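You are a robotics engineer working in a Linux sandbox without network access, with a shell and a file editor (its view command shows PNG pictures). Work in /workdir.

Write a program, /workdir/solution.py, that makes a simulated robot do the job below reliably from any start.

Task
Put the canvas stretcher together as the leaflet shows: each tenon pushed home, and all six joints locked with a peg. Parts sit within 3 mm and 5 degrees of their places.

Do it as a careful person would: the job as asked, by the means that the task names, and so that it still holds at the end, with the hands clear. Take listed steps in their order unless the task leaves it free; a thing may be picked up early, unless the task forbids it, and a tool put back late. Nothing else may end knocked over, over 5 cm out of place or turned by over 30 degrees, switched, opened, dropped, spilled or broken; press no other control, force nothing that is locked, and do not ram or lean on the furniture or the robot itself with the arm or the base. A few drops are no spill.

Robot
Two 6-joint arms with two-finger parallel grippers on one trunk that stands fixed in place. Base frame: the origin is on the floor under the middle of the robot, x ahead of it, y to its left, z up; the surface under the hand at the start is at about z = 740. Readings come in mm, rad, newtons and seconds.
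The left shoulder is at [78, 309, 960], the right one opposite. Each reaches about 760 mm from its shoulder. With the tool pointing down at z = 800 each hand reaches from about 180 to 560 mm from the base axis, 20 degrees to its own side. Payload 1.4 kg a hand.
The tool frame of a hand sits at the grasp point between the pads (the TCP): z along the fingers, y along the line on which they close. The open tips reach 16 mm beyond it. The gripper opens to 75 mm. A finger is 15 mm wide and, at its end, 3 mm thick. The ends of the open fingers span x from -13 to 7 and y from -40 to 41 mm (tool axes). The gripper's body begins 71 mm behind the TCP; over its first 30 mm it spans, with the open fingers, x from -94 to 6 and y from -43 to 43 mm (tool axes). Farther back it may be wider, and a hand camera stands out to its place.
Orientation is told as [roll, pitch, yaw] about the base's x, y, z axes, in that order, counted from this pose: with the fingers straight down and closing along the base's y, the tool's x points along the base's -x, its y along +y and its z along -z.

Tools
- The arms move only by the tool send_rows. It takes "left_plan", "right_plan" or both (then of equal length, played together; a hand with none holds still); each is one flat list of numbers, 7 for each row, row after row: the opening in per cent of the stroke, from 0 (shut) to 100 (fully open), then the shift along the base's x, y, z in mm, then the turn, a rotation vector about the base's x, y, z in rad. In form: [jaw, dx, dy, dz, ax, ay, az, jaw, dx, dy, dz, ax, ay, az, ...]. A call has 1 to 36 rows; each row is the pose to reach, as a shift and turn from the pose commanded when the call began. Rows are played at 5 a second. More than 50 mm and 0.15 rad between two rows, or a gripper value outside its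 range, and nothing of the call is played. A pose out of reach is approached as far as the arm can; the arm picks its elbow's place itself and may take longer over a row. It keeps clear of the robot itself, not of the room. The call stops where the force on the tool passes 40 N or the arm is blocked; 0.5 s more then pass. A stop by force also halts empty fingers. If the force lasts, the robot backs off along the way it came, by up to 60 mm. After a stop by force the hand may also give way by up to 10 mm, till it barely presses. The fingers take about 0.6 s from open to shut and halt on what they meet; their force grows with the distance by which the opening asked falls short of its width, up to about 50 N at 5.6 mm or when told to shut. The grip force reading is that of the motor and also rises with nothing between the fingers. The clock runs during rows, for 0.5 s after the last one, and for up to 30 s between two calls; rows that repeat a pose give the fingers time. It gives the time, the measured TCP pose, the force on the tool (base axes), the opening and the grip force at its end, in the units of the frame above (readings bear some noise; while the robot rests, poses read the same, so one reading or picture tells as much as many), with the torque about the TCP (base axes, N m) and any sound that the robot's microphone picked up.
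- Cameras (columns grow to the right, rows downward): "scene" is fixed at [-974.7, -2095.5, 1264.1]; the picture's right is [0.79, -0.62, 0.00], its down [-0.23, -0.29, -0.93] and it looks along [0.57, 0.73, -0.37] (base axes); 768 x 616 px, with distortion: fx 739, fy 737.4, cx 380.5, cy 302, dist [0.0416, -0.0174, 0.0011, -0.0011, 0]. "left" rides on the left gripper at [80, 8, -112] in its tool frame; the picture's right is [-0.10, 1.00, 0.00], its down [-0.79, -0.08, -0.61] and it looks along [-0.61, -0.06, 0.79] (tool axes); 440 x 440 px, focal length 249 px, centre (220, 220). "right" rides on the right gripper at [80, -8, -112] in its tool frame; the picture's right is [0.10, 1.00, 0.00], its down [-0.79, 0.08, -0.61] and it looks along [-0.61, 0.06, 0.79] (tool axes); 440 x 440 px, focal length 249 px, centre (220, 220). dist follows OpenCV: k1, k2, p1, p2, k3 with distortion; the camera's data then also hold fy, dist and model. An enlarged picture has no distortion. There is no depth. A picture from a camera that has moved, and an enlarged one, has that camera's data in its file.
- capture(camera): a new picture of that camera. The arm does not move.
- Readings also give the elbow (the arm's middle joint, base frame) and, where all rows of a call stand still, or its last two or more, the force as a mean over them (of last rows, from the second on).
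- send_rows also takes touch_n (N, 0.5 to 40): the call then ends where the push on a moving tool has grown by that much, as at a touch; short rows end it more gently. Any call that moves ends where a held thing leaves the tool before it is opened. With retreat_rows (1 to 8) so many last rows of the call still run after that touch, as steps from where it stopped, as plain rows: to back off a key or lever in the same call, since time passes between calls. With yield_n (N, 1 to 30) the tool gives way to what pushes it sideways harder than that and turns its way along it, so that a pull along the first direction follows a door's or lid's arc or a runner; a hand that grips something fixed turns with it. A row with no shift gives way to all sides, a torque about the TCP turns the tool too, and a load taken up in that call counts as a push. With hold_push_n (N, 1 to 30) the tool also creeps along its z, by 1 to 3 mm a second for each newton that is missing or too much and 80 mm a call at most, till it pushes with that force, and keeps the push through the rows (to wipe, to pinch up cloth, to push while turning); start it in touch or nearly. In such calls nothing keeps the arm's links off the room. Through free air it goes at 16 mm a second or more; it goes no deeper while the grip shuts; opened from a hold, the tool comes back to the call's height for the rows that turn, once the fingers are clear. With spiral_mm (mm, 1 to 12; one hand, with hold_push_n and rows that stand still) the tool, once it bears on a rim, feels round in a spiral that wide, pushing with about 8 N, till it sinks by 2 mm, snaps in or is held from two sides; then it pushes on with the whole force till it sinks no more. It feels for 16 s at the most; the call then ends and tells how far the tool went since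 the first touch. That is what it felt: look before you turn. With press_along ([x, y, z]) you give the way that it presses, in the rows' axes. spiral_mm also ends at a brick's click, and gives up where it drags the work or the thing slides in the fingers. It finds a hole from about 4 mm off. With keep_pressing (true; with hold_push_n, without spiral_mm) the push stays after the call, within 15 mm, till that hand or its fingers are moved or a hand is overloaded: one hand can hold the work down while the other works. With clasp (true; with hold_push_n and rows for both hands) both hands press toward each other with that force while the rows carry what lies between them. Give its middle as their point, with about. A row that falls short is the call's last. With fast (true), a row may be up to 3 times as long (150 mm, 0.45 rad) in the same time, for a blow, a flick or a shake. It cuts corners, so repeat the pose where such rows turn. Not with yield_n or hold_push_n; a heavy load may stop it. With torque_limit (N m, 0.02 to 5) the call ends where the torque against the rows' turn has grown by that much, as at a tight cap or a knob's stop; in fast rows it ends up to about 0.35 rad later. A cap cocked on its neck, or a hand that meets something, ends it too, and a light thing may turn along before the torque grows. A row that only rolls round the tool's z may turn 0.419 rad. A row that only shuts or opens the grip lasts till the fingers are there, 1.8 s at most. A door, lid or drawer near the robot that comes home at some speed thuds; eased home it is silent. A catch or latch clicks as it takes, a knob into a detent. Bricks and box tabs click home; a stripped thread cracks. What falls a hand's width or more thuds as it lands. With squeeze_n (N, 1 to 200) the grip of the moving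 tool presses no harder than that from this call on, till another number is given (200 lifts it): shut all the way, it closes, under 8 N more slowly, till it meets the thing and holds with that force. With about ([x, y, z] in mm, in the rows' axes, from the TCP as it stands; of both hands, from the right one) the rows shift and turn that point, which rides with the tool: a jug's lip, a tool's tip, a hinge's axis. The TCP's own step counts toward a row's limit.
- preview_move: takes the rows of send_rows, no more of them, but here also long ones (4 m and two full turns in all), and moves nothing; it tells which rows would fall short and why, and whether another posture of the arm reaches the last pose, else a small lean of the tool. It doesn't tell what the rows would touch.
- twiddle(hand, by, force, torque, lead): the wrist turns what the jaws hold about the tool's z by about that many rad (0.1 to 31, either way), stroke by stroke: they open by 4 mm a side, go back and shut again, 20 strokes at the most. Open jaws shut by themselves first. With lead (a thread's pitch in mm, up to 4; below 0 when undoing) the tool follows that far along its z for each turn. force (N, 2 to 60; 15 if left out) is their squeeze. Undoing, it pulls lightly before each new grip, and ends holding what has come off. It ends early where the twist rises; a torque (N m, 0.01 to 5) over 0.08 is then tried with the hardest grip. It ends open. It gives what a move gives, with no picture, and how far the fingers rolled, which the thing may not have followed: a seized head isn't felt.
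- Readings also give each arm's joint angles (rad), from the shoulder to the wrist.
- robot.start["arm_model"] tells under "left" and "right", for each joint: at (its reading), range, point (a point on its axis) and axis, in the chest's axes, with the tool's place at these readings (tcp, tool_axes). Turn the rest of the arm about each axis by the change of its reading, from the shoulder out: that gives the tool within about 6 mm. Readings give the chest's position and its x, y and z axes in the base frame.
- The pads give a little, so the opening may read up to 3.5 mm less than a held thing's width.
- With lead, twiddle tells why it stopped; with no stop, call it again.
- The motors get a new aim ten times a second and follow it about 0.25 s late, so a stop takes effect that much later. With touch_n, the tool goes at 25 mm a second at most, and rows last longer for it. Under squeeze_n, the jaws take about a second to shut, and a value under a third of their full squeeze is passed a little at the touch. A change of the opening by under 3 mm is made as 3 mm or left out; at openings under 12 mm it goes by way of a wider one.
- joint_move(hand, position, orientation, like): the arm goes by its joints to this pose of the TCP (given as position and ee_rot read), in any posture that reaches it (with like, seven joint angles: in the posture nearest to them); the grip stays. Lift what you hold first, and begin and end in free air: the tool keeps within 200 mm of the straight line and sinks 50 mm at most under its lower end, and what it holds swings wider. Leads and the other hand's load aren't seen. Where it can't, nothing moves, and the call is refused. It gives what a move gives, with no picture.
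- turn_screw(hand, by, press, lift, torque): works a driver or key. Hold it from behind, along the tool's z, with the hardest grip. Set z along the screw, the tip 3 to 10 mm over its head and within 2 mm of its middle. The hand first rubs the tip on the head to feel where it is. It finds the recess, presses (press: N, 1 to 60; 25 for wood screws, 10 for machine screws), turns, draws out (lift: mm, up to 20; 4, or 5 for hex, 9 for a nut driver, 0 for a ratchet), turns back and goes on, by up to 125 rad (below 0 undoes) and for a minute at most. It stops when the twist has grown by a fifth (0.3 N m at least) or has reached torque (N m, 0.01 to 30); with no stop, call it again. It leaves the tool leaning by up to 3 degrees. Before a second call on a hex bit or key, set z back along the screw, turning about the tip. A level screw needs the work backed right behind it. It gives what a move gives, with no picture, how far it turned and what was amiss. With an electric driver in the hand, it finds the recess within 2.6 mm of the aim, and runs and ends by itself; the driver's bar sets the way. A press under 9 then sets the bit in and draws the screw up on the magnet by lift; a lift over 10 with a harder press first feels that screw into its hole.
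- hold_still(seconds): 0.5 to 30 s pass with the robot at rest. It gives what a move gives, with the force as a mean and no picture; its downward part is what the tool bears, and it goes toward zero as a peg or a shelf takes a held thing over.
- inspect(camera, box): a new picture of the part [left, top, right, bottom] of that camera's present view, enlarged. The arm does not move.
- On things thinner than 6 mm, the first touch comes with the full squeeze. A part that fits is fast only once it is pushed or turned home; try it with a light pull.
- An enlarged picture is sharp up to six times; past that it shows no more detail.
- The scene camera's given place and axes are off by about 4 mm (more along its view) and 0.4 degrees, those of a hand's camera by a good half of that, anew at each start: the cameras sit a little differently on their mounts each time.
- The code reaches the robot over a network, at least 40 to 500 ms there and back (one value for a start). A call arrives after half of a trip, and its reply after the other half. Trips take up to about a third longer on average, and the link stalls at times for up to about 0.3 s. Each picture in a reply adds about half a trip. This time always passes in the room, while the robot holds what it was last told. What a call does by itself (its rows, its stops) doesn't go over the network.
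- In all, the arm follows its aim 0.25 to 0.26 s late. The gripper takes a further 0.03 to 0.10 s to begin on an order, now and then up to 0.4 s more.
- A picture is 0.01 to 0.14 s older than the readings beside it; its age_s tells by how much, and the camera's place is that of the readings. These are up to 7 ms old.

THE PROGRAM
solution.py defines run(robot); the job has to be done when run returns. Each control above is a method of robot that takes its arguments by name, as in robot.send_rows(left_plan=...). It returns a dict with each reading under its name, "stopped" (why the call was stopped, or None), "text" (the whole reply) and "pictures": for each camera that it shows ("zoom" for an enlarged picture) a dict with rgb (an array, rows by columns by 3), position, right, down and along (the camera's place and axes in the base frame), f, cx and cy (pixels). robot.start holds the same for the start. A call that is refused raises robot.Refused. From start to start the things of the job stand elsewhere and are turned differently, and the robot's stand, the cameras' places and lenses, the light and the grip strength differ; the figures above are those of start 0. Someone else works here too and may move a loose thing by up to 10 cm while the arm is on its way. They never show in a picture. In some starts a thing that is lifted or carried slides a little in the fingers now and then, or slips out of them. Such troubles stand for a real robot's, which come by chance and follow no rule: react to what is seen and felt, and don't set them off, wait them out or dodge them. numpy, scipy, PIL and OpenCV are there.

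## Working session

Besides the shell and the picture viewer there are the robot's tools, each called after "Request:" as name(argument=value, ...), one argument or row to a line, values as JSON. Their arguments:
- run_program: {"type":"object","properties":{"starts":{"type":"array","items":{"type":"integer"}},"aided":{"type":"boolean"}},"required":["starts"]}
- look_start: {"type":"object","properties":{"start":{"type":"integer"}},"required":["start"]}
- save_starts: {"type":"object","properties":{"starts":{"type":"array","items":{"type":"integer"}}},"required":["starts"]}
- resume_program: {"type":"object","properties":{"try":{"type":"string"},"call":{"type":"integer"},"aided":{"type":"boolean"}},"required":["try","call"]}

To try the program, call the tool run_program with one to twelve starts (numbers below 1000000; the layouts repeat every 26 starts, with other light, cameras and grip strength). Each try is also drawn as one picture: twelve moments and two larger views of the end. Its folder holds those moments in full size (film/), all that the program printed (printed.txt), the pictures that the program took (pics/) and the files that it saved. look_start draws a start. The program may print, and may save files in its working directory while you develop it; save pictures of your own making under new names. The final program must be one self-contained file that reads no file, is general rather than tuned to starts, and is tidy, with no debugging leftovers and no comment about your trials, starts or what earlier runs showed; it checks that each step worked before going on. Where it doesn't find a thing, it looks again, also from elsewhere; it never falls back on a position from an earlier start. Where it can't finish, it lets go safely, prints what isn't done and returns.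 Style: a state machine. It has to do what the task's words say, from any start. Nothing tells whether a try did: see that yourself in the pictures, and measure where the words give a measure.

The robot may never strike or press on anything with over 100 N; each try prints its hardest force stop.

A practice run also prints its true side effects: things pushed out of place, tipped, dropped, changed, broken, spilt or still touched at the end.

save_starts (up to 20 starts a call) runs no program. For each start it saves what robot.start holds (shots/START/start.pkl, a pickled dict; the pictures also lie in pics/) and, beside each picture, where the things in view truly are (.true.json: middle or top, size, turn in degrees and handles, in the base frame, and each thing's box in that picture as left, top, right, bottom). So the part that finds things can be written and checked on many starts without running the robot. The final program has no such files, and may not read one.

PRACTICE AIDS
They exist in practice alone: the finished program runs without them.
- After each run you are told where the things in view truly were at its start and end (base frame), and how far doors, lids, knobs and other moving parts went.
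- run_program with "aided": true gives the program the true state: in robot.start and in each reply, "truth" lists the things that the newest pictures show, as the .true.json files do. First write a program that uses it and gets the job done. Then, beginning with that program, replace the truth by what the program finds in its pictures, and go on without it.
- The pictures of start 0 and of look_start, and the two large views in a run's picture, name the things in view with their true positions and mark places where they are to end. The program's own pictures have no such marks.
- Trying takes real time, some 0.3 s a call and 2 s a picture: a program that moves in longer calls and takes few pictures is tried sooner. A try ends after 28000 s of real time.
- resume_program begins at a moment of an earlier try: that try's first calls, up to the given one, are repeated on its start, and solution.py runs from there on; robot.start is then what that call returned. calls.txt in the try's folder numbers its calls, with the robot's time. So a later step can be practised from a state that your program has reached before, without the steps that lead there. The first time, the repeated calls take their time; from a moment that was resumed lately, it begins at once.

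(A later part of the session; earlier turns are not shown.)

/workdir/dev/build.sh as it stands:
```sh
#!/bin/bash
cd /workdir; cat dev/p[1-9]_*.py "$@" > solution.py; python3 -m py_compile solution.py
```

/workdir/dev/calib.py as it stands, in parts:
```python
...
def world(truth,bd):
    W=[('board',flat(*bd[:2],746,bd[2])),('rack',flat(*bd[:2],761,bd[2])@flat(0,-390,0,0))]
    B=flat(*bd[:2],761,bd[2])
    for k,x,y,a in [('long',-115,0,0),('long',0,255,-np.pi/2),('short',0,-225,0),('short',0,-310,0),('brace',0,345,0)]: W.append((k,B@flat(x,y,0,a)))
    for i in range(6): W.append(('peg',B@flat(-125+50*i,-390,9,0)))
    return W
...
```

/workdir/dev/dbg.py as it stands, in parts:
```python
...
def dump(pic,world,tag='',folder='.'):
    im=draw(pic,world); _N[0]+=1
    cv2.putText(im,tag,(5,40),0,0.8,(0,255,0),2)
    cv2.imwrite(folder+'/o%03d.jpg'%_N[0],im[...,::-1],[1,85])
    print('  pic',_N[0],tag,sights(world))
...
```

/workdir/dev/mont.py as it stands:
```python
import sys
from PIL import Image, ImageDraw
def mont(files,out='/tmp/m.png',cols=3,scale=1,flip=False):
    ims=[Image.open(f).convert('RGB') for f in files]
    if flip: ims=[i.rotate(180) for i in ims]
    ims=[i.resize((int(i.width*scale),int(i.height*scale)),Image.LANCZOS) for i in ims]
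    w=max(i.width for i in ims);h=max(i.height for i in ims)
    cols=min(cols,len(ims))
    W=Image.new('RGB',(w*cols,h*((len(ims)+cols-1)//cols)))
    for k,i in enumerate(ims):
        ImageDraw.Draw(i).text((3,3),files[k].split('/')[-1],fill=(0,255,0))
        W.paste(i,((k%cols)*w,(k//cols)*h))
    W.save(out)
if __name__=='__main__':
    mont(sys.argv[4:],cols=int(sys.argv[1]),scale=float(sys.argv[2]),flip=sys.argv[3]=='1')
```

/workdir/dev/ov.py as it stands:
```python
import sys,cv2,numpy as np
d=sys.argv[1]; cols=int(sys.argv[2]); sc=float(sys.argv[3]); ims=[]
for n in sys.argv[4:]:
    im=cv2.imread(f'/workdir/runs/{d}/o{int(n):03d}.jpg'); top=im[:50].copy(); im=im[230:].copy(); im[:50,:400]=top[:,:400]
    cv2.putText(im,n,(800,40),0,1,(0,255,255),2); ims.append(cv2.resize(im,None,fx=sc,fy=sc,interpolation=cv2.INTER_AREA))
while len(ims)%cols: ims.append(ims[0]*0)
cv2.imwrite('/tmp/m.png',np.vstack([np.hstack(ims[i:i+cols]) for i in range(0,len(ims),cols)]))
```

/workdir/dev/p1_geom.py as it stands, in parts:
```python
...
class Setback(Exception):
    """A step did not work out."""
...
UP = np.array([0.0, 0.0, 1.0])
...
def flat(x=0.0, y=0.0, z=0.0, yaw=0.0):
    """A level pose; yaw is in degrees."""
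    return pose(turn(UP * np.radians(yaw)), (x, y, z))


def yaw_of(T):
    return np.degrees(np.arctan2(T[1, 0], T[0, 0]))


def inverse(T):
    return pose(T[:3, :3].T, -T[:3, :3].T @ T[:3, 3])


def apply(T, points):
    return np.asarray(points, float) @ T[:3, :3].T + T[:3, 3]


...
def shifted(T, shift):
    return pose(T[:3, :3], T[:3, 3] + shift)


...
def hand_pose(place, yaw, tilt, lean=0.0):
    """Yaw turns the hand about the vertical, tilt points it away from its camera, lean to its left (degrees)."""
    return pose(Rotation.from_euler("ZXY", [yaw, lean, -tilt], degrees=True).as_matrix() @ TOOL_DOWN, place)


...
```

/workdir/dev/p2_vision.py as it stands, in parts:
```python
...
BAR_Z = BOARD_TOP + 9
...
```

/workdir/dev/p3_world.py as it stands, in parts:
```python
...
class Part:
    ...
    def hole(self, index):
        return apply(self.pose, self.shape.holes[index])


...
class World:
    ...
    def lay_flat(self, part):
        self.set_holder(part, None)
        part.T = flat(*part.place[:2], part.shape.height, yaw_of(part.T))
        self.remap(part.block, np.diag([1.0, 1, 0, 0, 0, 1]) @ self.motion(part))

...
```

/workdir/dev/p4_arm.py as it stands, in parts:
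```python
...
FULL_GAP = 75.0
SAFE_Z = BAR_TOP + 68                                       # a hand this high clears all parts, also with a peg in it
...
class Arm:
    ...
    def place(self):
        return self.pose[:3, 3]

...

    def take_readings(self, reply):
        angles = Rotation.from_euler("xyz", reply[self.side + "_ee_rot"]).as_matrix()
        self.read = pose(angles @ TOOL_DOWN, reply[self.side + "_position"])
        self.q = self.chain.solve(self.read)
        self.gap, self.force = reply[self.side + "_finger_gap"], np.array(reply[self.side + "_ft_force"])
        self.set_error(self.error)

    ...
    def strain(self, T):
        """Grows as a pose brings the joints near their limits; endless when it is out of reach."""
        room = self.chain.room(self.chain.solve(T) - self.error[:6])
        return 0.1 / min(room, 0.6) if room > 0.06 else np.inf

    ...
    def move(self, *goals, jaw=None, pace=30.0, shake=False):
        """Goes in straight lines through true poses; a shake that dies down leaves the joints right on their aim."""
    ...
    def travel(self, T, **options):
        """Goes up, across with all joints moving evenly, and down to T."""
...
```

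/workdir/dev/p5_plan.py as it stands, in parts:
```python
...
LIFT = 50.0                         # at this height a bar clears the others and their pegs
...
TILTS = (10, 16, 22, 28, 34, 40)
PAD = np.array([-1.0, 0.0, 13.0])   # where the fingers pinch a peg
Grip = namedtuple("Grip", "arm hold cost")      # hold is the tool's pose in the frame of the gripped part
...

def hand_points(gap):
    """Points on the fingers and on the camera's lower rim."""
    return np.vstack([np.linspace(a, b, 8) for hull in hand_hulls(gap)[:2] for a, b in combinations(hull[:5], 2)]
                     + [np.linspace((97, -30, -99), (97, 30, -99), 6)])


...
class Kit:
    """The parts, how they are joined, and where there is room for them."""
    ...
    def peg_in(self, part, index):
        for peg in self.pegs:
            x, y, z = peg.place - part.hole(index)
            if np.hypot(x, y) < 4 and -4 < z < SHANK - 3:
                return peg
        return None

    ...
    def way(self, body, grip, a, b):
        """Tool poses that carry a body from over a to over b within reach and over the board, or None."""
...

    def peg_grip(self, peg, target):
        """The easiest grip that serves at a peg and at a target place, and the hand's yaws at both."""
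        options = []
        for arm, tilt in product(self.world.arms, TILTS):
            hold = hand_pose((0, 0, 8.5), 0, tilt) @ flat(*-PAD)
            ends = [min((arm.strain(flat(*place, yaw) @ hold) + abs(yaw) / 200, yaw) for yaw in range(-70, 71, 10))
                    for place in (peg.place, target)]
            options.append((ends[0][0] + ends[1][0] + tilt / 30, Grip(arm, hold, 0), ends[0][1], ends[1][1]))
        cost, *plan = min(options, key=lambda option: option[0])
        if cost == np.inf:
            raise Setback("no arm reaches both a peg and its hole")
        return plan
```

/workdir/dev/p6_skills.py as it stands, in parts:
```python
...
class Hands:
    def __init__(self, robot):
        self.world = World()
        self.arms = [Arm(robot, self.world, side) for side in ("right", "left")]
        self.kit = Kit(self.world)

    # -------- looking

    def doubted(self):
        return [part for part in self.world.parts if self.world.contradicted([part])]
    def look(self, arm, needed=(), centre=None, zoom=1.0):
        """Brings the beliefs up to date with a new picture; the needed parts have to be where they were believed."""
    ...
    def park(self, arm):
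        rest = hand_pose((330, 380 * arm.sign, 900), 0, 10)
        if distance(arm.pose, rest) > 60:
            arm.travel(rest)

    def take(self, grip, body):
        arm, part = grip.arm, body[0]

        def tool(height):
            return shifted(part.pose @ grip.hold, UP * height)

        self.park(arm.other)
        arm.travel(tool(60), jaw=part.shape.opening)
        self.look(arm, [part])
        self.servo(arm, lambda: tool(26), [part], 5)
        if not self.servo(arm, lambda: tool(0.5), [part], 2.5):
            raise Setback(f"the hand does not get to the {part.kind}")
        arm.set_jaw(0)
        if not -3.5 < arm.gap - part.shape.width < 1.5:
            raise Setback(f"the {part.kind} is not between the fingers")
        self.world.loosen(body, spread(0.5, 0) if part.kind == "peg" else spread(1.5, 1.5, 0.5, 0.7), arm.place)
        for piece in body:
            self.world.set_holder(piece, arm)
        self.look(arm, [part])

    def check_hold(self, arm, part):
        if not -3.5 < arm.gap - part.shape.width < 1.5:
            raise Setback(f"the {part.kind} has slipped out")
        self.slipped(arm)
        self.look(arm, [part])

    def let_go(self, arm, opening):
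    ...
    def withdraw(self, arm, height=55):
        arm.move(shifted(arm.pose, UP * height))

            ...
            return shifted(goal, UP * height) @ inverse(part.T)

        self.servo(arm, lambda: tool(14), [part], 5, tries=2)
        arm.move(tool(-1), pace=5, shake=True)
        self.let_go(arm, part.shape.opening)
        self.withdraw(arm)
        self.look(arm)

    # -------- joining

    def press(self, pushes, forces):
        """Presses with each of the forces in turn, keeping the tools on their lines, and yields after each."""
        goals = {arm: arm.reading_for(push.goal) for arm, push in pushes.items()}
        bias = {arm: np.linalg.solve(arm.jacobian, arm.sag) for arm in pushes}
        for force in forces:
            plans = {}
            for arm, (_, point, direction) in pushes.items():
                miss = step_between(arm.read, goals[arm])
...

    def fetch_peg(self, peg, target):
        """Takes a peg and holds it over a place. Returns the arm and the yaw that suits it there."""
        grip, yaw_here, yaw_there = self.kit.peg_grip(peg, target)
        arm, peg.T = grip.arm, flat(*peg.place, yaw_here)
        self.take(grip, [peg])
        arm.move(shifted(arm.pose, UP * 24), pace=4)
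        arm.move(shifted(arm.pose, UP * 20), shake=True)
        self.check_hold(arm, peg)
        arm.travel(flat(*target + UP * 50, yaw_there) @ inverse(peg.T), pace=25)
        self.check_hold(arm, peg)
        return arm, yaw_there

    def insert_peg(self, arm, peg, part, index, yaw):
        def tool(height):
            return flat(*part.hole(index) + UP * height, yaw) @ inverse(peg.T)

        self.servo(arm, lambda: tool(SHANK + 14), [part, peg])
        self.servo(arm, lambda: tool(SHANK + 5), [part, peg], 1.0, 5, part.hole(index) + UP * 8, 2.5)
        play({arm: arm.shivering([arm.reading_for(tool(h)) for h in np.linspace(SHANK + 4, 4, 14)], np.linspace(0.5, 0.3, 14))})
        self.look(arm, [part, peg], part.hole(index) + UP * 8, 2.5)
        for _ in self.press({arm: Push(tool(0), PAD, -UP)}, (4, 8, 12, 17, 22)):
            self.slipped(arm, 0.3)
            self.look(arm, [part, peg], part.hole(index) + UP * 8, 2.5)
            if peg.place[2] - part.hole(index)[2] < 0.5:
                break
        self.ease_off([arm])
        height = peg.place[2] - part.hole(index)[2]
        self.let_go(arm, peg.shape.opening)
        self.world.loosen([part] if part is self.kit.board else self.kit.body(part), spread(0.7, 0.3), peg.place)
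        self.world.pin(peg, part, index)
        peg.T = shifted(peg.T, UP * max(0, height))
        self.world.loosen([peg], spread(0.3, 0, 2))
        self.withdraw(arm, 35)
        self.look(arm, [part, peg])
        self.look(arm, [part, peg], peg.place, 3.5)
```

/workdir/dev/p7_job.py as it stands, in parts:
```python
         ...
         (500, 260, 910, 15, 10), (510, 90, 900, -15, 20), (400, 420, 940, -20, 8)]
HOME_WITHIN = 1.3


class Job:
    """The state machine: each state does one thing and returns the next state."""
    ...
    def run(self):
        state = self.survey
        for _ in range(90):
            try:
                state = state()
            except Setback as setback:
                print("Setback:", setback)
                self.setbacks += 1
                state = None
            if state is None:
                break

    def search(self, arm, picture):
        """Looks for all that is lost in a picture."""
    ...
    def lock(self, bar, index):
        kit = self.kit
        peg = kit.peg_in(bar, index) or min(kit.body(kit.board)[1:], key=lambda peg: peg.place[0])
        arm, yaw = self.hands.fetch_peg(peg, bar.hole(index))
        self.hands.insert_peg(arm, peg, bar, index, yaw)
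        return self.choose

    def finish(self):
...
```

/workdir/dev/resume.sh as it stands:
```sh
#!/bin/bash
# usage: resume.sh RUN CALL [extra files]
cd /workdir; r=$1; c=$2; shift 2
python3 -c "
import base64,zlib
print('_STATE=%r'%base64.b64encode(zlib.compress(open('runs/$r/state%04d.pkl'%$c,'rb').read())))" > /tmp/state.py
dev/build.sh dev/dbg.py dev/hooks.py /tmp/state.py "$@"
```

```bash
cd /workdir; python3 - <<'EOF'
s=open('dev/p6_skills.py').read()
s=s.replace('''        self.kit = Kit(self.world)

    # -------- looking
''','''        self.kit = Kit(self.world)
        self.taken_at = None                    # the tool's pose at the last grip

    # -------- looking
''')
s=s.replace('''        if not -3.5 < arm.gap - part.shape.width < 1.5:
            raise Setback(f"the {part.kind} is not between the fingers")
''','''        self.taken_at = arm.pose
        if not arm.pinches(part):
            raise Setback(f"the {part.kind} is not between the fingers")
''')
s=s.replace('''        if not -3.5 < arm.gap - part.shape.width < 1.5:
            raise Setback(f"the {part.kind} has slipped out")
''','''        if not arm.pinches(part):
            raise Setback(f"the {part.kind} has slipped out")
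''')
s=s.replace('''    # -------- joining
''','''    def free(self, arm):
        """Leaves what the hand holds where it is safe, and takes the hand up."""
        body, kit = arm.held, self.kit
        if body and arm.gap < 6:
            for part in body:
                self.world.lay_flat(part)
                part.lost = True
        elif [part.kind for part in body] == ["peg"]:
            if len(kit.body(body[0])) == 1:
                index = next(i for i in range(6) if kit.peg_in(kit.board, i) is None)
                self.insert_peg(arm, body[0], kit.board, index, self.bring_peg(arm, body[0], kit.board.hole(index)))
        elif body and body[0].place[2] > BAR_Z + 8:
            arm.move(shifted(arm.pose, UP * (self.taken_at[2, 3] + LIFT - arm.place[2])), shifted(self.taken_at, UP * LIFT), pace=20)
            arm.move(self.taken_at, pace=6)
        if arm.held or arm.jaw == 0 and arm.gap > 3:
            self.let_go(arm, min(arm.gap + 18, FULL_GAP))
        if arm.place[2] < SAFE_Z - 10:
            self.withdraw(arm, SAFE_Z - arm.place[2])

    # -------- joining
''')
old=s[s.index("    def fetch_peg("):s.index("    def insert_peg(")]
new='''    def pull_peg(self, peg, target):
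        """Takes a peg out of its hole, in a grip that also serves at the target. Returns the arm."""
        grip = self.kit.peg_grip(peg, target)
        arm, peg.T = grip.arm, upright(grip, peg.place)[1]
        self.take(grip, [peg])
        arm.move(shifted(arm.pose, UP * 24), pace=4)
        arm.move(shifted(arm.pose, UP * 20), shake=True)
        self.check_hold(arm, peg)
        return arm

    def bring_peg(self, arm, peg, target):
        """Holds a peg over a place and returns the yaw that suits the arm there."""
        yaw = yaw_of(upright(Grip(arm, inverse(peg.T), 0), target)[1])
        arm.travel(flat(*target + UP * 50, yaw) @ inverse(peg.T), pace=25)
        self.check_hold(arm, peg)
        return yaw

'''
s=s.replace(old,new)
open('dev/p6_skills.py','w').write(s)

s=open('dev/p5_plan.py').read()
old=s[s.index("    def peg_grip("):]
new='''    def peg_grip(self, peg, target):
        """The easiest grip that serves both at a peg and at a target place."""
        grips = [Grip(arm, hand_pose((0, 0, 8.5), 0, tilt) @ flat(*-PAD), tilt / 30) for arm, tilt in product(self.world.arms, TILTS)]
        costs = [grip.cost + upright(grip, peg.place)[0] + upright(grip, target)[0] for grip in grips]
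        if min(costs) == np.inf:
            raise Setback("no arm reaches both a peg and its hole")
        return grips[np.argmin(costs)]


'''
s=s.replace(old,new)
s=s.replace('''def hand_points(gap):''','''def upright(grip, place):
    """How awkward it is to hold a peg at a place, and the pose for it: being round, it may face any way."""
    return min(((grip.arm.strain(flat(*place, yaw) @ grip.hold) + abs(yaw) / 200, flat(*place, yaw))
                for yaw in range(-70, 71, 10)), key=lambda option: option[0])


def hand_points(gap):''')
open('dev/p5_plan.py','w').write(s)

s=open('dev/p4_arm.py').read()
s=s.replace('''    def take_readings(self''','''    def pinches(self, part):
        return -3.5 < self.gap - part.shape.width < 1.5

    def take_readings(self''')
open('dev/p4_arm.py','w').write(s)

s=open('dev/p7_job.py').read()
s=s.replace('''                state = None
            if state is None:''','''                state = self.recover if self.setbacks < MAX_SETBACKS else None
            if state is None:''')
s=s.replace("HOME_WITHIN = 1.3\n","HOME_WITHIN = 1.3\nMAX_SETBACKS = 4\n")
s=s.replace('''        arm, yaw = self.hands.fetch_peg(peg, bar.hole(index))
        self.hands.insert_peg(arm, peg, bar, index, yaw)
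        return self.choose
''','''        arm = self.hands.pull_peg(peg, bar.hole(index))
        self.hands.insert_peg(arm, peg, bar, index, self.hands.bring_peg(arm, peg, bar.hole(index)))
        return self.choose

    def recover(self):
        """Frees both hands, the empty one first, and looks round from where they are."""
        for arm in sorted(self.hands.arms, key=lambda arm: len(arm.held)):
            self.hands.free(arm)
        for arm in self.hands.arms:
            self.search(arm, self.hands.look(arm))
        return self.choose
''')
open('dev/p7_job.py','w').write(s)
EOF
dev/build.sh dev/dbg.py dev/hooks.py
```

```text
(no output)
```

Request:
run_program(
  starts=[2,4],
)

```text
start 2: the program ran to its end; ended at 627 s after 272 calls; force stops 0; side effects: none; picture: runs/020_start2/film.png
truly, at the start (base frame, mm): long stretcher bar middle [449.0, 45.0, 761.0], turned -91.0 degrees; long stretcher bar middle [568.0, 298.0, 761.0], turned 179.0 degrees; short stretcher bar middle [561.0, -182.0, 761.0], turned -91.0 degrees; short stretcher bar middle [559.0, -267.0, 761.0], turned -91.0 degrees; narrow cross brace middle [569.0, 388.0, 761.0], turned -91.0 degrees; locking peg middle [433.0, -345.0, 768.0], turned -91.0 degrees; locking peg middle [483.0, -345.0, 768.0], turned -91.0 degrees; locking peg middle [533.0, -346.0, 768.0], turned -91.0 degrees; locking peg middle [583.0, -347.0, 768.0], turned -91.0 degrees; locking peg middle [633.0, -348.0, 768.0], turned -91.0 degrees; locking peg middle [683.0, -348.0, 768.0], turned -91.0 degrees
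truly, at the end (base frame, mm): long stretcher bar middle [401.0, -17.0, 761.0], turned -80.0 degrees; long stretcher bar middle [568.0, 298.0, 761.0], turned 179.0 degrees; short stretcher bar middle [527.0, 122.0, 761.0], turned 92.0 degrees; short stretcher bar middle [526.0, -128.0, 761.0], turned -81.0 degrees; narrow cross brace middle [533.0, -18.0, 766.0], turned -92.0 degrees; locking peg middle [433.0, -345.0, 768.0], turned -91.0 degrees; locking peg middle [483.0, -345.0, 768.0], turned -91.0 degrees; locking peg middle [533.0, -346.0, 768.0], turned -91.0 degrees; locking peg middle [583.0, -347.0, 768.0], turned -91.0 degrees; locking peg middle [633.0, -348.0, 768.0], turned -91.0 degrees; locking peg middle [683.0, -348.0, 768.0], turned -91.0 degrees; stretcher work board middle [564.0, 43.0, 755.0], turned -91.0 degrees; stretcher leaflet middle [870.0, 60.0, 873.0], turned -90.0 degrees; small cup painting middle [565.0, -130.0, 420.0], turned -90.0 degrees; ledge peg middle [481.0, -30.0, 371.0], turned -90.0 degrees; thumb nut middle [395.0, -30.0, 363.0], turned -90.0 degrees
tch<join<fit bd0:62/0.57(62/0.6) br5:90/0.80(47/0.6) rel [-2.6 130.1 1.6 | 0.4 0.8 -89.4] F [ 6.1 -3.4 -3.1]
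  102 R watch<join<fit L1:65/0.98(0/0.0) br5:34/0.81(4/0.8) rel [-2.2 129.3 8.2 | 1.2 3.7 -89.0] F [-2.3  0.4  1.8]
   SORTED OUT, lost: []
  103 L watch<join<fit bd0:65/0.51(65/0.5) s3:35/0.72(13/0.4) br5:88/0.80(47/0.6) rel [-5.4 131.5 8.4 | 1.2 3.7 -88.2] F [ 5.8  0.  -1.9]
   SORTED OUT, lost: []
  104 R watch<join<fit bd0:14/0.48(14/0.5) L1:63/0.98(0/0.0) br5:40/0.88(6/1.0) rel [6.1 125.3 2.8 | 0.2 0.2 -92.6] F [-4.  -0.7 -0.9]
   SORTED OUT, lost: []
  105 L watch<join<fit bd0:62/0.47(62/0.5) L1:10/0.00(0/0.0) s3:45/0.80(12/0.4) br5:86/0.89(43/0.8) rel [2.5 125.0 4.0 | -0.1 1.5 -92.2] F [ 4.7 -0.6 -1.7]
   SORTED OUT, lost: []
  106 R watch<join<fit bd0:15/0.06(15/0.1) L1:64/0.56(0/0.0) br5:46/0.92(10/1.0) rel [5.7 127.4 3.4 | -0.3 0.0 -94.5] F [-7.1 -0.6 -1.8]
   SORTED OUT, lost: ['L1', 's3', 's4', 'br5']
  107 L watch<join<fit bd0:67/0.15(67/0.2) rel [5.7 127.4 3.4 | -0.3 0.0 -94.5] F [4.7 1.6 0. ]
Setback: the long bar is not where it was
== call 229 t 502 recover
   SORTED OUT, lost: ['L1', 's3', 's4', 'br5']
  108 R recover bd0:62/0.36(62/0.4)
  109 L recover 
== call 235 t 510 choose L1[408.4 -19.2 761.0 | -0.0 0.0 -84.8] gaps 9.6 - -2.7 pegs - - -
== call 235 t 510 survey
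  110 R survey 
   SORTED OUT, lost: ['L1', 's3', 's4']
  111 R survey bd0:142/0.77(92/0.6)
  112 R survey bd0:116/0.70(104/0.7)
   SORTED OUT, lost: ['L1', 's3', 's4']
  113 L survey 
   SORTED OUT, lost: ['L1', 's3', 's4']
  114 L survey 
  115 L survey bd0:118/0.64(103/0.6)
   SORTED OUT, lost: ['L1', 's3', 's4']
  116 R survey 
   SORTED OUT, lost: ['L1', 's3', 's4']
  117 R survey 
  118 R survey 
   SORTED OUT, lost: ['L1', 's3', 's4']
  119 L survey 
   SORTED OUT, lost: ['L1', 's3', 's4']
  120 L survey 
  121 L survey 
Setback: not found: long bar, short bar, short bar
== call 263 t 604 recover
   SORTED OUT, lost: ['L1', 's3', 's4']
  122 R recover br5:27/0.66(7/0.5)
   SORTED OUT, lost: []
  123 L recover s3:8/0.01(0/0.0) s4:40/0.59(2/0.0)
== call 265 t 604 choose L1[388.2 -15.6 761.0 | 0.0 0.0 -83.3] gaps 10.3 - -2.1 pegs - - -
== call 265 t 604 fit L1[388.2 -15.6 761.0 | 0.0 0.0 -83.3] 1
     take br5 right [0.0 0.0 10.5 | 180.0 28.0 180.0]
   SORTED OUT, lost: ['L1', 's3', 's4']
  124 R take<carry<fit br5:131/0.77(16/0.9)
  125 R take br5:109/0.57(26/0.5)
   SORTED OUT, lost: ['L1', 's3', 's4', 'br5']
  126 R take 
Setback: the brace is not where it was

start 4: the program ran to its end; ended at 430 s after 197 calls; force stops 0; side effects: bars board is still touched; bar near is still touched; bar right is still touched; picture: runs/020_start4/film.png
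truly, at the start (base frame, mm): long stretcher bar middle [451.0, 84.0, 761.0], turned -92.0 degrees; long stretcher bar middle [575.0, 335.0, 761.0], turned 178.0 degrees; short stretcher bar middle [559.0, -145.0, 761.0], turned -92.0 degrees; short stretcher bar middle [556.0, -230.0, 761.0], turned -92.0 degrees; narrow cross brace middle [578.0, 425.0, 761.0], turned -92.0 degrees
truly, at the end (base frame, mm): long stretcher bar middle [434.0, 0.0, 764.0], turned -84.0 degrees; long stretcher bar middle [575.0, 335.0, 761.0], turned 178.0 degrees; short stretcher bar middle [550.0, 128.0, 763.0], turned 87.0 degrees; short stretcher bar middle [578.0, -114.0, 768.0], turned -82.0 degrees; narrow cross brace middle [578.0, 425.0, 761.0], turned -92.0 degrees; locking peg middle [528.0, -309.0, 768.0], turned -92.0 degrees; locking peg middle [578.0, -311.0, 768.0], turned -92.0 degrees; locking peg middle [628.0, -312.0, 768.0], turned -92.0 degrees; locking peg middle [678.0, -314.0, 768.0], turned -92.0 degrees; stretcher work board middle [566.0, 80.0, 755.0], turned -92.0 degrees; stretcher leaflet middle [870.0, 60.0, 873.0], turned -90.0 degrees
94/1.00(13/1.0)
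  65 R take s3:122/1.00(35/1.0)
  66 R take s3:123/0.95(37/0.9)
  67 R take<carry<fit s3:99/0.98(37/0.9)
     gap 39.2 in hand [-1.1 -1.4 11.2 | 179.9 22.4 0.1]
  68 R check_hold<carry<fit s3:82/0.98(28/0.9)
  69 R check_hold<carry<fit s3:81/0.99(28/1.0)
  70 R join<fit s3:85/0.99(28/1.0) rel [130.9 143.5 15.3 | 0.3 -0.0 -89.9] F [ 4.9  2.5 -1.3]
   SORTED OUT, lost: []
  71 L join<fit L1:84/0.97(17/1.0) p8:8/0.47(3/0.8)
  72 L join<fit L1:88/0.92(18/1.0)
   SORTED OUT, lost: []
  73 L join<fit L1:92/0.90(19/1.0)
   SORTED OUT, lost: []
  74 L join<fit L1:88/0.92(19/1.0)
   SORTED OUT, lost: []
  75 L join<fit L1:85/0.92(18/1.0)
   SORTED OUT, lost: []
  76 L join<fit L1:83/0.92(17/1.0)
        servo failed [3.97 0.65 2.17] [-0.24  0.03  0.96] sag [0. 0. 0.]
  77 R join<fit s3:92/0.98(30/0.9) rel [131.8 136.6 0.8 | 0.2 -0.4 -90.8] F [7.4 3.4 0.5]
  78 R join<fit s3:94/0.98(31/0.9) rel [129.3 135.5 1.1 | -0.3 -0.3 -89.8] F [ 4.4  1.8 -0.5]
  79 R join<fit s3:91/0.98(30/0.9) rel [131.8 137.5 1.0 | 0.1 0.4 -89.9] F [ 9.1  3.3 -0.5]
  80 R join<fit s3:93/0.98(31/0.9) rel [127.3 134.9 0.7 | -0.3 -0.3 -90.0] F [-2.6 -1.1 -0.4]
  81 R join<fit s3:91/0.99(30/1.0) rel [130.6 136.4 0.6 | 0.1 0.3 -90.0] F [-2.6 -0.8 -0.3]
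  82 L watch<join<fit L1:84/1.00(18/1.0) s3:55/0.92(17/1.0) rel [132.5 130.2 4.4 | -0.2 2.5 -91.1] F [-1.7  0.8  1.2]
  83 R watch<join<fit s3:88/0.98(28/0.9) rel [132.5 130.2 4.4 | -0.1 2.5 -91.1] F [-0.5 -0.4 -1.1]
  84 L watch<join<fit L1:84/1.00(19/1.0) s3:55/0.92(15/1.0) rel [130.7 129.8 7.2 | -0.4 4.5 -89.7] F [-1.1  0.5 -0.2]
  85 R watch<join<fit s3:85/0.97(28/0.9) rel [130.7 129.8 7.1 | -0.4 4.4 -89.7] F [ 4.6  1.2 -1. ]
  86 L watch<join<fit L1:87/0.62(19/0.9) s3:60/0.82(18/0.8) rel [126.1 128.8 7.4 | 0.0 2.7 -88.7] F [-4.3 -0.2  0.4]
  87 R watch<join<fit s3:86/0.97(28/0.9) rel [125.6 129.2 7.8 | 0.1 3.0 -88.6] F [ 4.9  0.4 -1. ]
  88 L watch<join<fit L1:86/0.61(18/0.9) s3:62/0.85(20/0.8) rel [124.6 128.8 6.9 | 0.1 2.3 -88.5] F [-6.5 -1.7  0.6]
  89 R watch<join<fit s3:86/0.98(28/0.9) rel [124.3 128.8 7.2 | 0.1 2.4 -88.4] F [7.2 0.7 0.2]
  90 L watch<join<fit L1:86/0.57(18/0.7) s3:61/0.83(19/0.8) rel [122.6 129.4 7.1 | 0.1 1.7 -88.2] F [-9.  -1.6  0.2]
  91 R watch<join<fit s3:86/0.98(28/0.9) rel [122.3 129.4 7.3 | 0.2 1.8 -88.2] F [ 9.2  1.  -0.5]
   SORTED OUT, lost: ['L1', 's4']
  92 L watch<join<fit s3:64/0.77(21/0.7) rel [121.6 129.4 7.7 | 0.1 0.9 -88.1] F [-10.9  -1.4   0.5]
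Setback: the long bar is not where it was
```

```bash
cd /workdir; grep -A200 "fit L1.* 0$" runs/020_start2/printed.txt | grep "==\|join\|servo\|Setb" | cut -c1-170 | head -75; python3 dev/ov.py 020_start4 3 0.72 72 73 76 81 82 84
```

```text
== call 33 t 90 fit L1[430.3 -0.7 761.0 | 0.0 0.0 -90.2] 0
== call 33 t 90 move s4+0[553.8 -176.2 761.0 | 0.0 0.0 -0.6] right hold [0.0 0.0 10.5 | 180.0 28.0 180.0] -> [516.5 8.6 761.0 | 0.0 0.0 89.5]
== call 53 t 137 choose
== call 53 t 137 fit L1[429.5 -1.0 761.0 | -0.0 0.0 -90.4] 0
  30 L join<fit s4:77/0.96(26/0.9) rel [-129.8 143.4 19.2 | 0.5 0.0 -90.0] F [ 2.3 -1.3 -1. ]
  31 R join<fit bd0:52/0.74(46/0.8) L1:84/0.95(17/1.0)
  32 R join<fit bd0:58/0.62(46/0.8) L1:88/0.91(18/1.0) L2:45/0.72(3/1.0)
  33 R join<fit bd0:62/0.46(49/0.6) L1:91/0.89(18/1.0) L2:52/0.63(7/0.4)
  34 L join<fit  rel [-129.3 135.0 2.9 | 0.2 -0.4 -90.0] F [-3.8  1.3  2. ]
Setback: the short bar is not where it was
== call 78 t 198 recover
== call 84 t 205 choose
== call 84 t 205 survey
== call 98 t 249 choose
== call 98 t 249 fit L1[429.3 -4.5 761.0 | -0.0 0.0 -91.1] 0
  47 L join<fit s4:90/0.98(28/0.9) rel [-129.9 142.8 14.2 | 0.0 -0.3 -89.9] F [-1.6  0.  -0.8]
  48 R join<fit L1:81/0.93(18/1.0)
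  49 R join<fit L1:88/0.91(18/1.0)
  50 R join<fit L1:91/0.89(18/1.0) L2:53/0.92(7/0.5)
  51 L join<fit s4:95/0.96(31/0.9) rel [-131.1 136.2 1.4 | -0.2 -0.1 -89.8] F [-1.2  0.4 -0.6]
  52 L join<fit s4:96/0.96(31/0.9) rel [-129.2 136.5 -0.1 | 0.1 0.1 -89.9] F [ 1.7 -1.3  0. ]
  53 R watch<join<fit L1:82/1.00(17/1.0) L2:51/0.91(7/0.4) s4:56/0.96(12/1.0) rel [-129.8 125.8 0.1 | 0.2 0.1 -90.0] F [-0.7 -1.8  0.3]
  54 L watch<join<fit s4:100/0.97(37/0.9) rel [-129.8 125.4 -0.0 | 0.2 0.0 -89.9] F [ 3.9 -0.7 -0.1]
  55 R watch<join<fit bd0:43/0.64(43/0.6) L1:89/1.00(17/1.0) s4:63/0.90(18/0.9) rel [-129.6 106.3 -0.4 | 0.1 -0.3 -89.8] F [-0.5 -1.4  0.2]
  56 L watch<join<fit L1:23/0.87(0/0.0) s4:100/0.98(37/0.9) rel [-129.8 107.6 -0.7 | 0.0 -0.2 -90.1] F [ 1.9 -0.5 -1.1]
  57 R watch<join<fit bd0:45/0.61(45/0.6) L1:79/1.00(17/1.0) s4:52/0.92(8/0.8) rel [-130.6 98.5 -0.3 | -0.2 -0.0 -89.4] F [-2.8  1.3  0.4]
  58 L watch<join<fit L1:23/0.96(4/1.0) s4:75/1.00(14/1.0) rel [-130.8 99.4 -0.4 | -0.2 -0.1 -89.5] F [ 3.7 -1.  -0.7]
  59 R watch<join<fit bd0:45/0.69(45/0.7) L1:80/1.00(16/1.0) s4:56/0.93(8/0.8) rel [-129.8 96.1 0.3 | -0.2 -0.0 -89.2] F [-2.5  0.  -0.3]
  60 L watch<join<fit L1:23/0.91(3/1.0) s4:75/1.00(14/1.0) rel [-130.7 98.0 0.5 | -0.2 -0.0 -89.5] F [ 3.2  0.6 -1.3]
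  61 L join<fit L1:89/0.99(32/1.0) s4:72/1.00(11/1.0) rel [-130.3 98.6 0.0 | 0.0 0.0 -89.8] F [ 1.2 -0.3 -0.9]
  62 L join<fit L1:53/1.00(44/1.0) s4:54/1.00(0/0.0) rel [-130.2 98.9 0.0 | 0.0 0.0 -89.8] F [ 1.2 -0.3 -0.9]
== call 139 t 324 choose L1[426.4 -4.0 761.0 | -0.0 0.0 -91.3] gaps -1.1 - - pegs - - -
== call 139 t 324 fit L1[426.4 -4.0 761.0 | -0.0 0.0 -91.3] 2
  69 R join<fit s3:91/0.98(28/0.9) rel [130.2 144.6 15.3 | -0.2 0.1 89.9] F [ 2.1  0.8 -1.1]
  70 L join<fit L1:79/0.94(18/1.0)
  71 L join<fit L1:88/0.93(18/1.0)
  72 L join<fit L1:94/0.85(18/1.0)
  73 R join<fit s3:99/0.98(31/0.9) rel [129.8 136.3 4.4 | 0.1 -0.0 90.1] F [-1.7 -0.8 -0.7]
  74 R join<fit s3:99/0.97(31/0.9) rel [129.6 136.8 2.4 | 0.3 -0.3 90.0] F [-1.2 -1.2 -0.4]
  75 R join<fit s3:105/0.99(36/1.0) rel [130.1 136.4 -0.9 | -0.1 0.1 90.2] F [ 0.7 -0.8  0.7]
  76 R join<fit s3:105/0.98(37/1.0) rel [130.4 134.8 -0.3 | 0.1 0.3 89.9] F [-1.6 -0.8 -0.2]
  77 R join<fit s3:104/0.99(36/1.0) rel [129.8 136.6 -1.0 | -0.0 -0.1 90.0] F [ 0.9  0.  -0.8]
  78 L watch<join<fit L1:84/1.00(18/1.0) s3:53/0.86(10/1.0) rel [130.5 119.3 0.0 | -0.1 0.2 88.9] F [-0.6  0.4  0.6]
  79 R watch<join<fit s3:104/0.98(37/0.9) rel [130.5 119.0 -0.0 | -0.0 0.4 88.9] F [-3.  -0.7 -1.6]
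  80 L watch<join<fit L1:90/1.00(17/1.0) s3:58/0.84(11/0.9) rel [130.2 105.7 -0.2 | -0.2 0.2 89.4] F [-0.4  0.9  0.2]
  81 R watch<join<fit L1:23/1.00(0/0.0) s3:101/0.98(36/1.0) rel [130.2 106.2 -0.4 | -0.2 0.3 89.7] F [ 1.9  0.8 -0.7]
  82 L watch<join<fit L1:80/1.00(17/1.0) s3:51/0.81(2/0.6) rel [129.9 98.5 0.7 | 0.1 -0.3 89.5] F [-2.5  2.3  1.1]
  83 R watch<join<fit L1:23/1.00(4/1.0) s3:79/1.00(15/1.0) rel [130.7 99.6 0.5 | 0.0 -0.3 89.6] F [ 2.1 -0.8 -1.5]
  84 L watch<join<fit L1:79/0.99(17/1.0) s3:52/0.74(3/0.3) rel [130.7 97.5 0.3 | -0.2 -0.3 89.7] F [-3.2 -1.1  0.8]
  85 R watch<join<fit L1:22/1.00(3/1.0) s3:81/1.00(15/1.0) rel [130.5 98.9 0.7 | -0.1 -0.4 89.8] F [ 4.3 -0.1 -0.6]
  86 R join<fit L1:93/1.00(33/1.0) s3:73/1.00(12/1.0) rel [130.1 99.3 0.0 | -0.0 -0.0 90.0] F [ 0.9 -0.1 -0.8]
  87 R join<fit L1:55/1.00(45/1.0) s3:54/1.00(0/0.0) rel [130.0 99.5 0.0 | -0.0 -0.0 90.0] F [ 0.9 -0.1 -0.8]
== call 191 t 425 choose L1[428.9 -8.1 761.0 | -0.0 0.0 -90.6] gaps -1.8 - -0.5 pegs - - -
== call 191 t 425 fit L1[428.9 -8.1 761.0 | -0.0 0.0 -90.6] 1
  94 L join<fit br5:90/0.83(47/0.7) rel [-1.7 143.5 12.2 | -0.4 -0.2 -90.2] F [ 2.1 -1.4 -0.3]
  95 R join<fit L1:72/1.00(8/1.0) br5:18/0.67(0/0.1)
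  96 R join<fit L1:92/1.00(8/1.0) br5:24/0.76(2/0.9)
  97 R join<fit L1:95/1.00(9/1.0)
  98 L join<fit br5:91/0.82(47/0.7) rel [2.2 136.7 5.5 | -0.0 0.3 -90.0] F [-1.2  0.5 -0.7]
  99 L join<fit bd0:62/0.64(62/0.6) br5:92/0.81(47/0.6) rel [-0.9 136.1 0.0 | -0.1 0.0 -89.9] F [-0.5 -0.5 -0.9]
  100 R watch<join<fit L1:64/1.00(0/0.0) br5:35/0.87(3/0.9) rel [-0.7 130.1 1.6 | 0.5 0.8 -89.6] F [ 0.2 -0.1  1. ]
  101 L watch<join<fit bd0:62/0.57(62/0.6) br5:90/0.80(47/0.6) rel [-2.6 130.1 1.6 | 0.4 0.8 -89.4] F [ 6.1 -3.4 -3.1]
  102 R watch<join<fit L1:65/0.98(0/0.0) br5:34/0.81(4/0.8) rel [-2.2 129.3 8.2 | 1.2 3.7 -89.0] F [-2.3  0.4  1.8]
  103 L watch<join<fit bd0:65/0.51(65/0.5) s3:35/0.72(13/0.4) br5:88/0.80(47/0.6) rel [-5.4 131.5 8.4 | 1.2 3.7 -88.2] F [ 5.8  0.  -1.9]
  104 R watch<join<fit bd0:14/0.48(14/0.5) L1:63/0.98(0/0.0) br5:40/0.88(6/1.0) rel [6.1 125.3 2.8 | 0.2 0.2 -92.6] F [-4.  -0.7 -0.9]
  105 L watch<join<fit bd0:62/0.47(62/0.5) L1:10/0.00(0/0.0) s3:45/0.80(12/0.4) br5:86/0.89(43/0.8) rel [2.5 125.0 4.0 | -0.1 1.5 -92.2] F [ 4.7 -0.6 -1.7]
  106 R watch<join<fit bd0:15/0.06(15/0.1) L1:64/0.56(0/0.0) br5:46/0.92(10/1.0) rel [5.7 127.4 3.4 | -0.3 0.0 -94.5] F [-7.1 -0.6 -1.8]
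  107 L watch<join<fit bd0:67/0.15(67/0.2) rel [5.7 127.4 3.4 | -0.3 0.0 -94.5] F [4.7 1.6 0. ]
Setback: the long bar is not where it was
== call 229 t 502 recover
== call 235 t 510 choose L1[408.4 -19.2 761.0 | -0.0 0.0 -84.8] gaps 9.6 - -2.7 pegs - - -
== call 235 t 510 survey
Setback: not found: long bar, short bar, short bar
== call 263 t 604 recover
== call 265 t 604 choose L1[388.2 -15.6 761.0 | 0.0 0.0 -83.3] gaps 10.3 - -2.1 pegs - - -
```

View /tmp/m.png

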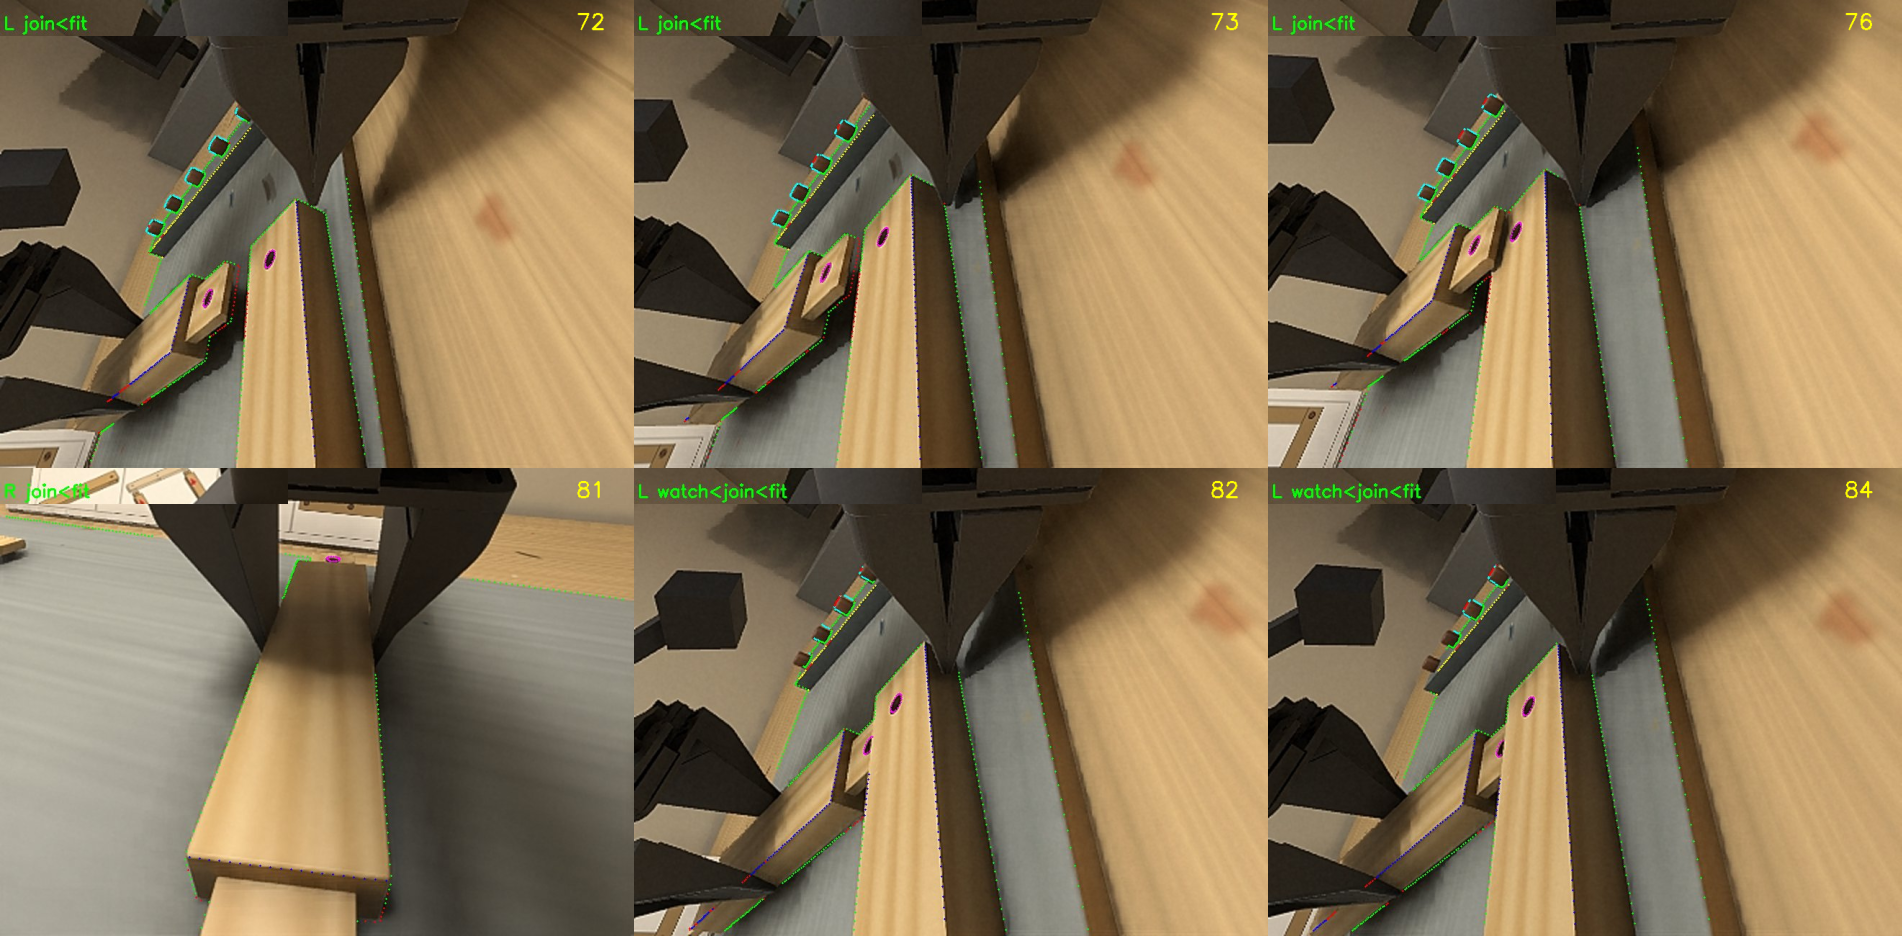

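```bash
cd /workdir; cat > dev/x4.py <<'EOF'
def _tweak(job):
    h=job.hands; R,L=h.arms; k=job.kit; B=job.second; s=k.members[0]; br=k.members[2]
    def ch():
        h.park(R)
        def shot(a,c,z,name):
            p=h.look(a,centre=c,zoom=z); _pk.dump((p.rgb,p.f,p.centre,a.camera,B.pose,br.pose),open(name+'.pkl','wb')); cv2.imwrite(name+'.png',p.rgb[::-1,::-1,::-1])
        m=apply(B.pose,(130,20,0)); 
        T=hand_pose(m+[10,-22,22],80,38); print(L.strain(T))
        T=hand_pose(m+[0,5,42],75,30); print(L.strain(T))
        L.travel(T,jaw=75); h.look(L); shot(L,m,4,'mort')
        t=min([apply(br.pose,(x,0,4)) for x in (-108,108)],key=lambda p:p[0])
        L.travel(hand_pose(t+[30,0,32],0,0)); h.look(L); shot(L,t,5,'ten_top')
        L.travel(hand_pose(t+[0,-10,32],-85,25)); h.look(L); shot(L,t,5,'ten_side')
    Job.choose=lambda s: ch()
EOF
dev/resume.sh 020_start2 14 dev/x4.py
```

```text
(no output)
```

Request:
resume_program(
  try="020_start2",
  call=14,
)

```text
start 2: the program ran to its end; ended at 77 s after 10 calls; force stops 0; side effects: none; picture: runs/021_start2/film.png
truly, at the start (base frame, mm): long stretcher bar middle [449.0, 45.0, 761.0], turned -91.0 degrees; long stretcher bar middle [568.0, 298.0, 761.0], turned 179.0 degrees; short stretcher bar middle [561.0, -182.0, 761.0], turned -91.0 degrees; short stretcher bar middle [559.0, -267.0, 761.0], turned -91.0 degrees; narrow cross brace middle [569.0, 388.0, 761.0], turned -91.0 degrees; locking peg middle [433.0, -345.0, 768.0], turned -91.0 degrees; locking peg middle [483.0, -345.0, 768.0], turned -91.0 degrees; locking peg middle [533.0, -346.0, 768.0], turned -91.0 degrees; locking peg middle [583.0, -347.0, 768.0], turned -91.0 degrees; locking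 peg middle [633.0, -348.0, 768.0], turned -91.0 degrees; locking peg middle [683.0, -348.0, 768.0], turned -91.0 degrees
truly, at the end (base frame, mm): long stretcher bar middle [449.0, 45.0, 761.0], turned -91.0 degrees; long stretcher bar middle [568.0, 298.0, 761.0], turned 179.0 degrees; short stretcher bar middle [561.0, -182.0, 761.0], turned -91.0 degrees; short stretcher bar middle [559.0, -267.0, 761.0], turned -91.0 degrees; narrow cross brace middle [569.0, 388.0, 761.0], turned -91.0 degrees; locking peg middle [433.0, -345.0, 768.0], turned -91.0 degrees; locking peg middle [483.0, -345.0, 768.0], turned -91.0 degrees; locking peg middle [533.0, -346.0, 768.0], turned -91.0 degrees; locking peg middle [583.0, -347.0, 768.0], turned -91.0 degrees; locking peg middle [633.0, -348.0, 768.0], turned -91.0 degrees; locking peg middle [683.0, -348.0, 768.0], turned -91.0 degrees; easel upright middle [555.0, 430.0, 480.0], turned -90.0 degrees; easel upright middle [555.0, 530.0, 480.0], turned -90.0 degrees; stretcher work board middle [564.0, 43.0, 755.0], turned -91.0 degrees; easel clamp bar middle [417.0, 465.0, 364.0], turned -90.0 degrees; easel head rail middle [488.0, 465.0, 361.0], turned -90.0 degrees
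0.25709148066173076
0.16666666666666669
  7 L ch 
  8 L shot<ch 
  9 L ch 
  10 L shot<ch 
  11 L ch 
  12 L shot<ch br5:66/0.67(51/0.6)
```

```bash
cd /workdir; python3 dev/mont.py 3 1.45 0 runs/021_start2/{mort,ten_top,ten_side}.png; cp /tmp/m.png /tmp/m0.png; python3 dev/mont.py 3 0.725 0 runs/021_start2/o{008,010,012}.jpg;  python3 -c "
import cv2,numpy as np
a,b=cv2.imread('/tmp/m0.png'),cv2.imread('/tmp/m.png'); w=min(a.shape[1],b.shape[1])
cv2.imwrite('/tmp/m.png',np.vstack([a[:,:w],b[:,:w]]))"
```

```text
(no output)
```

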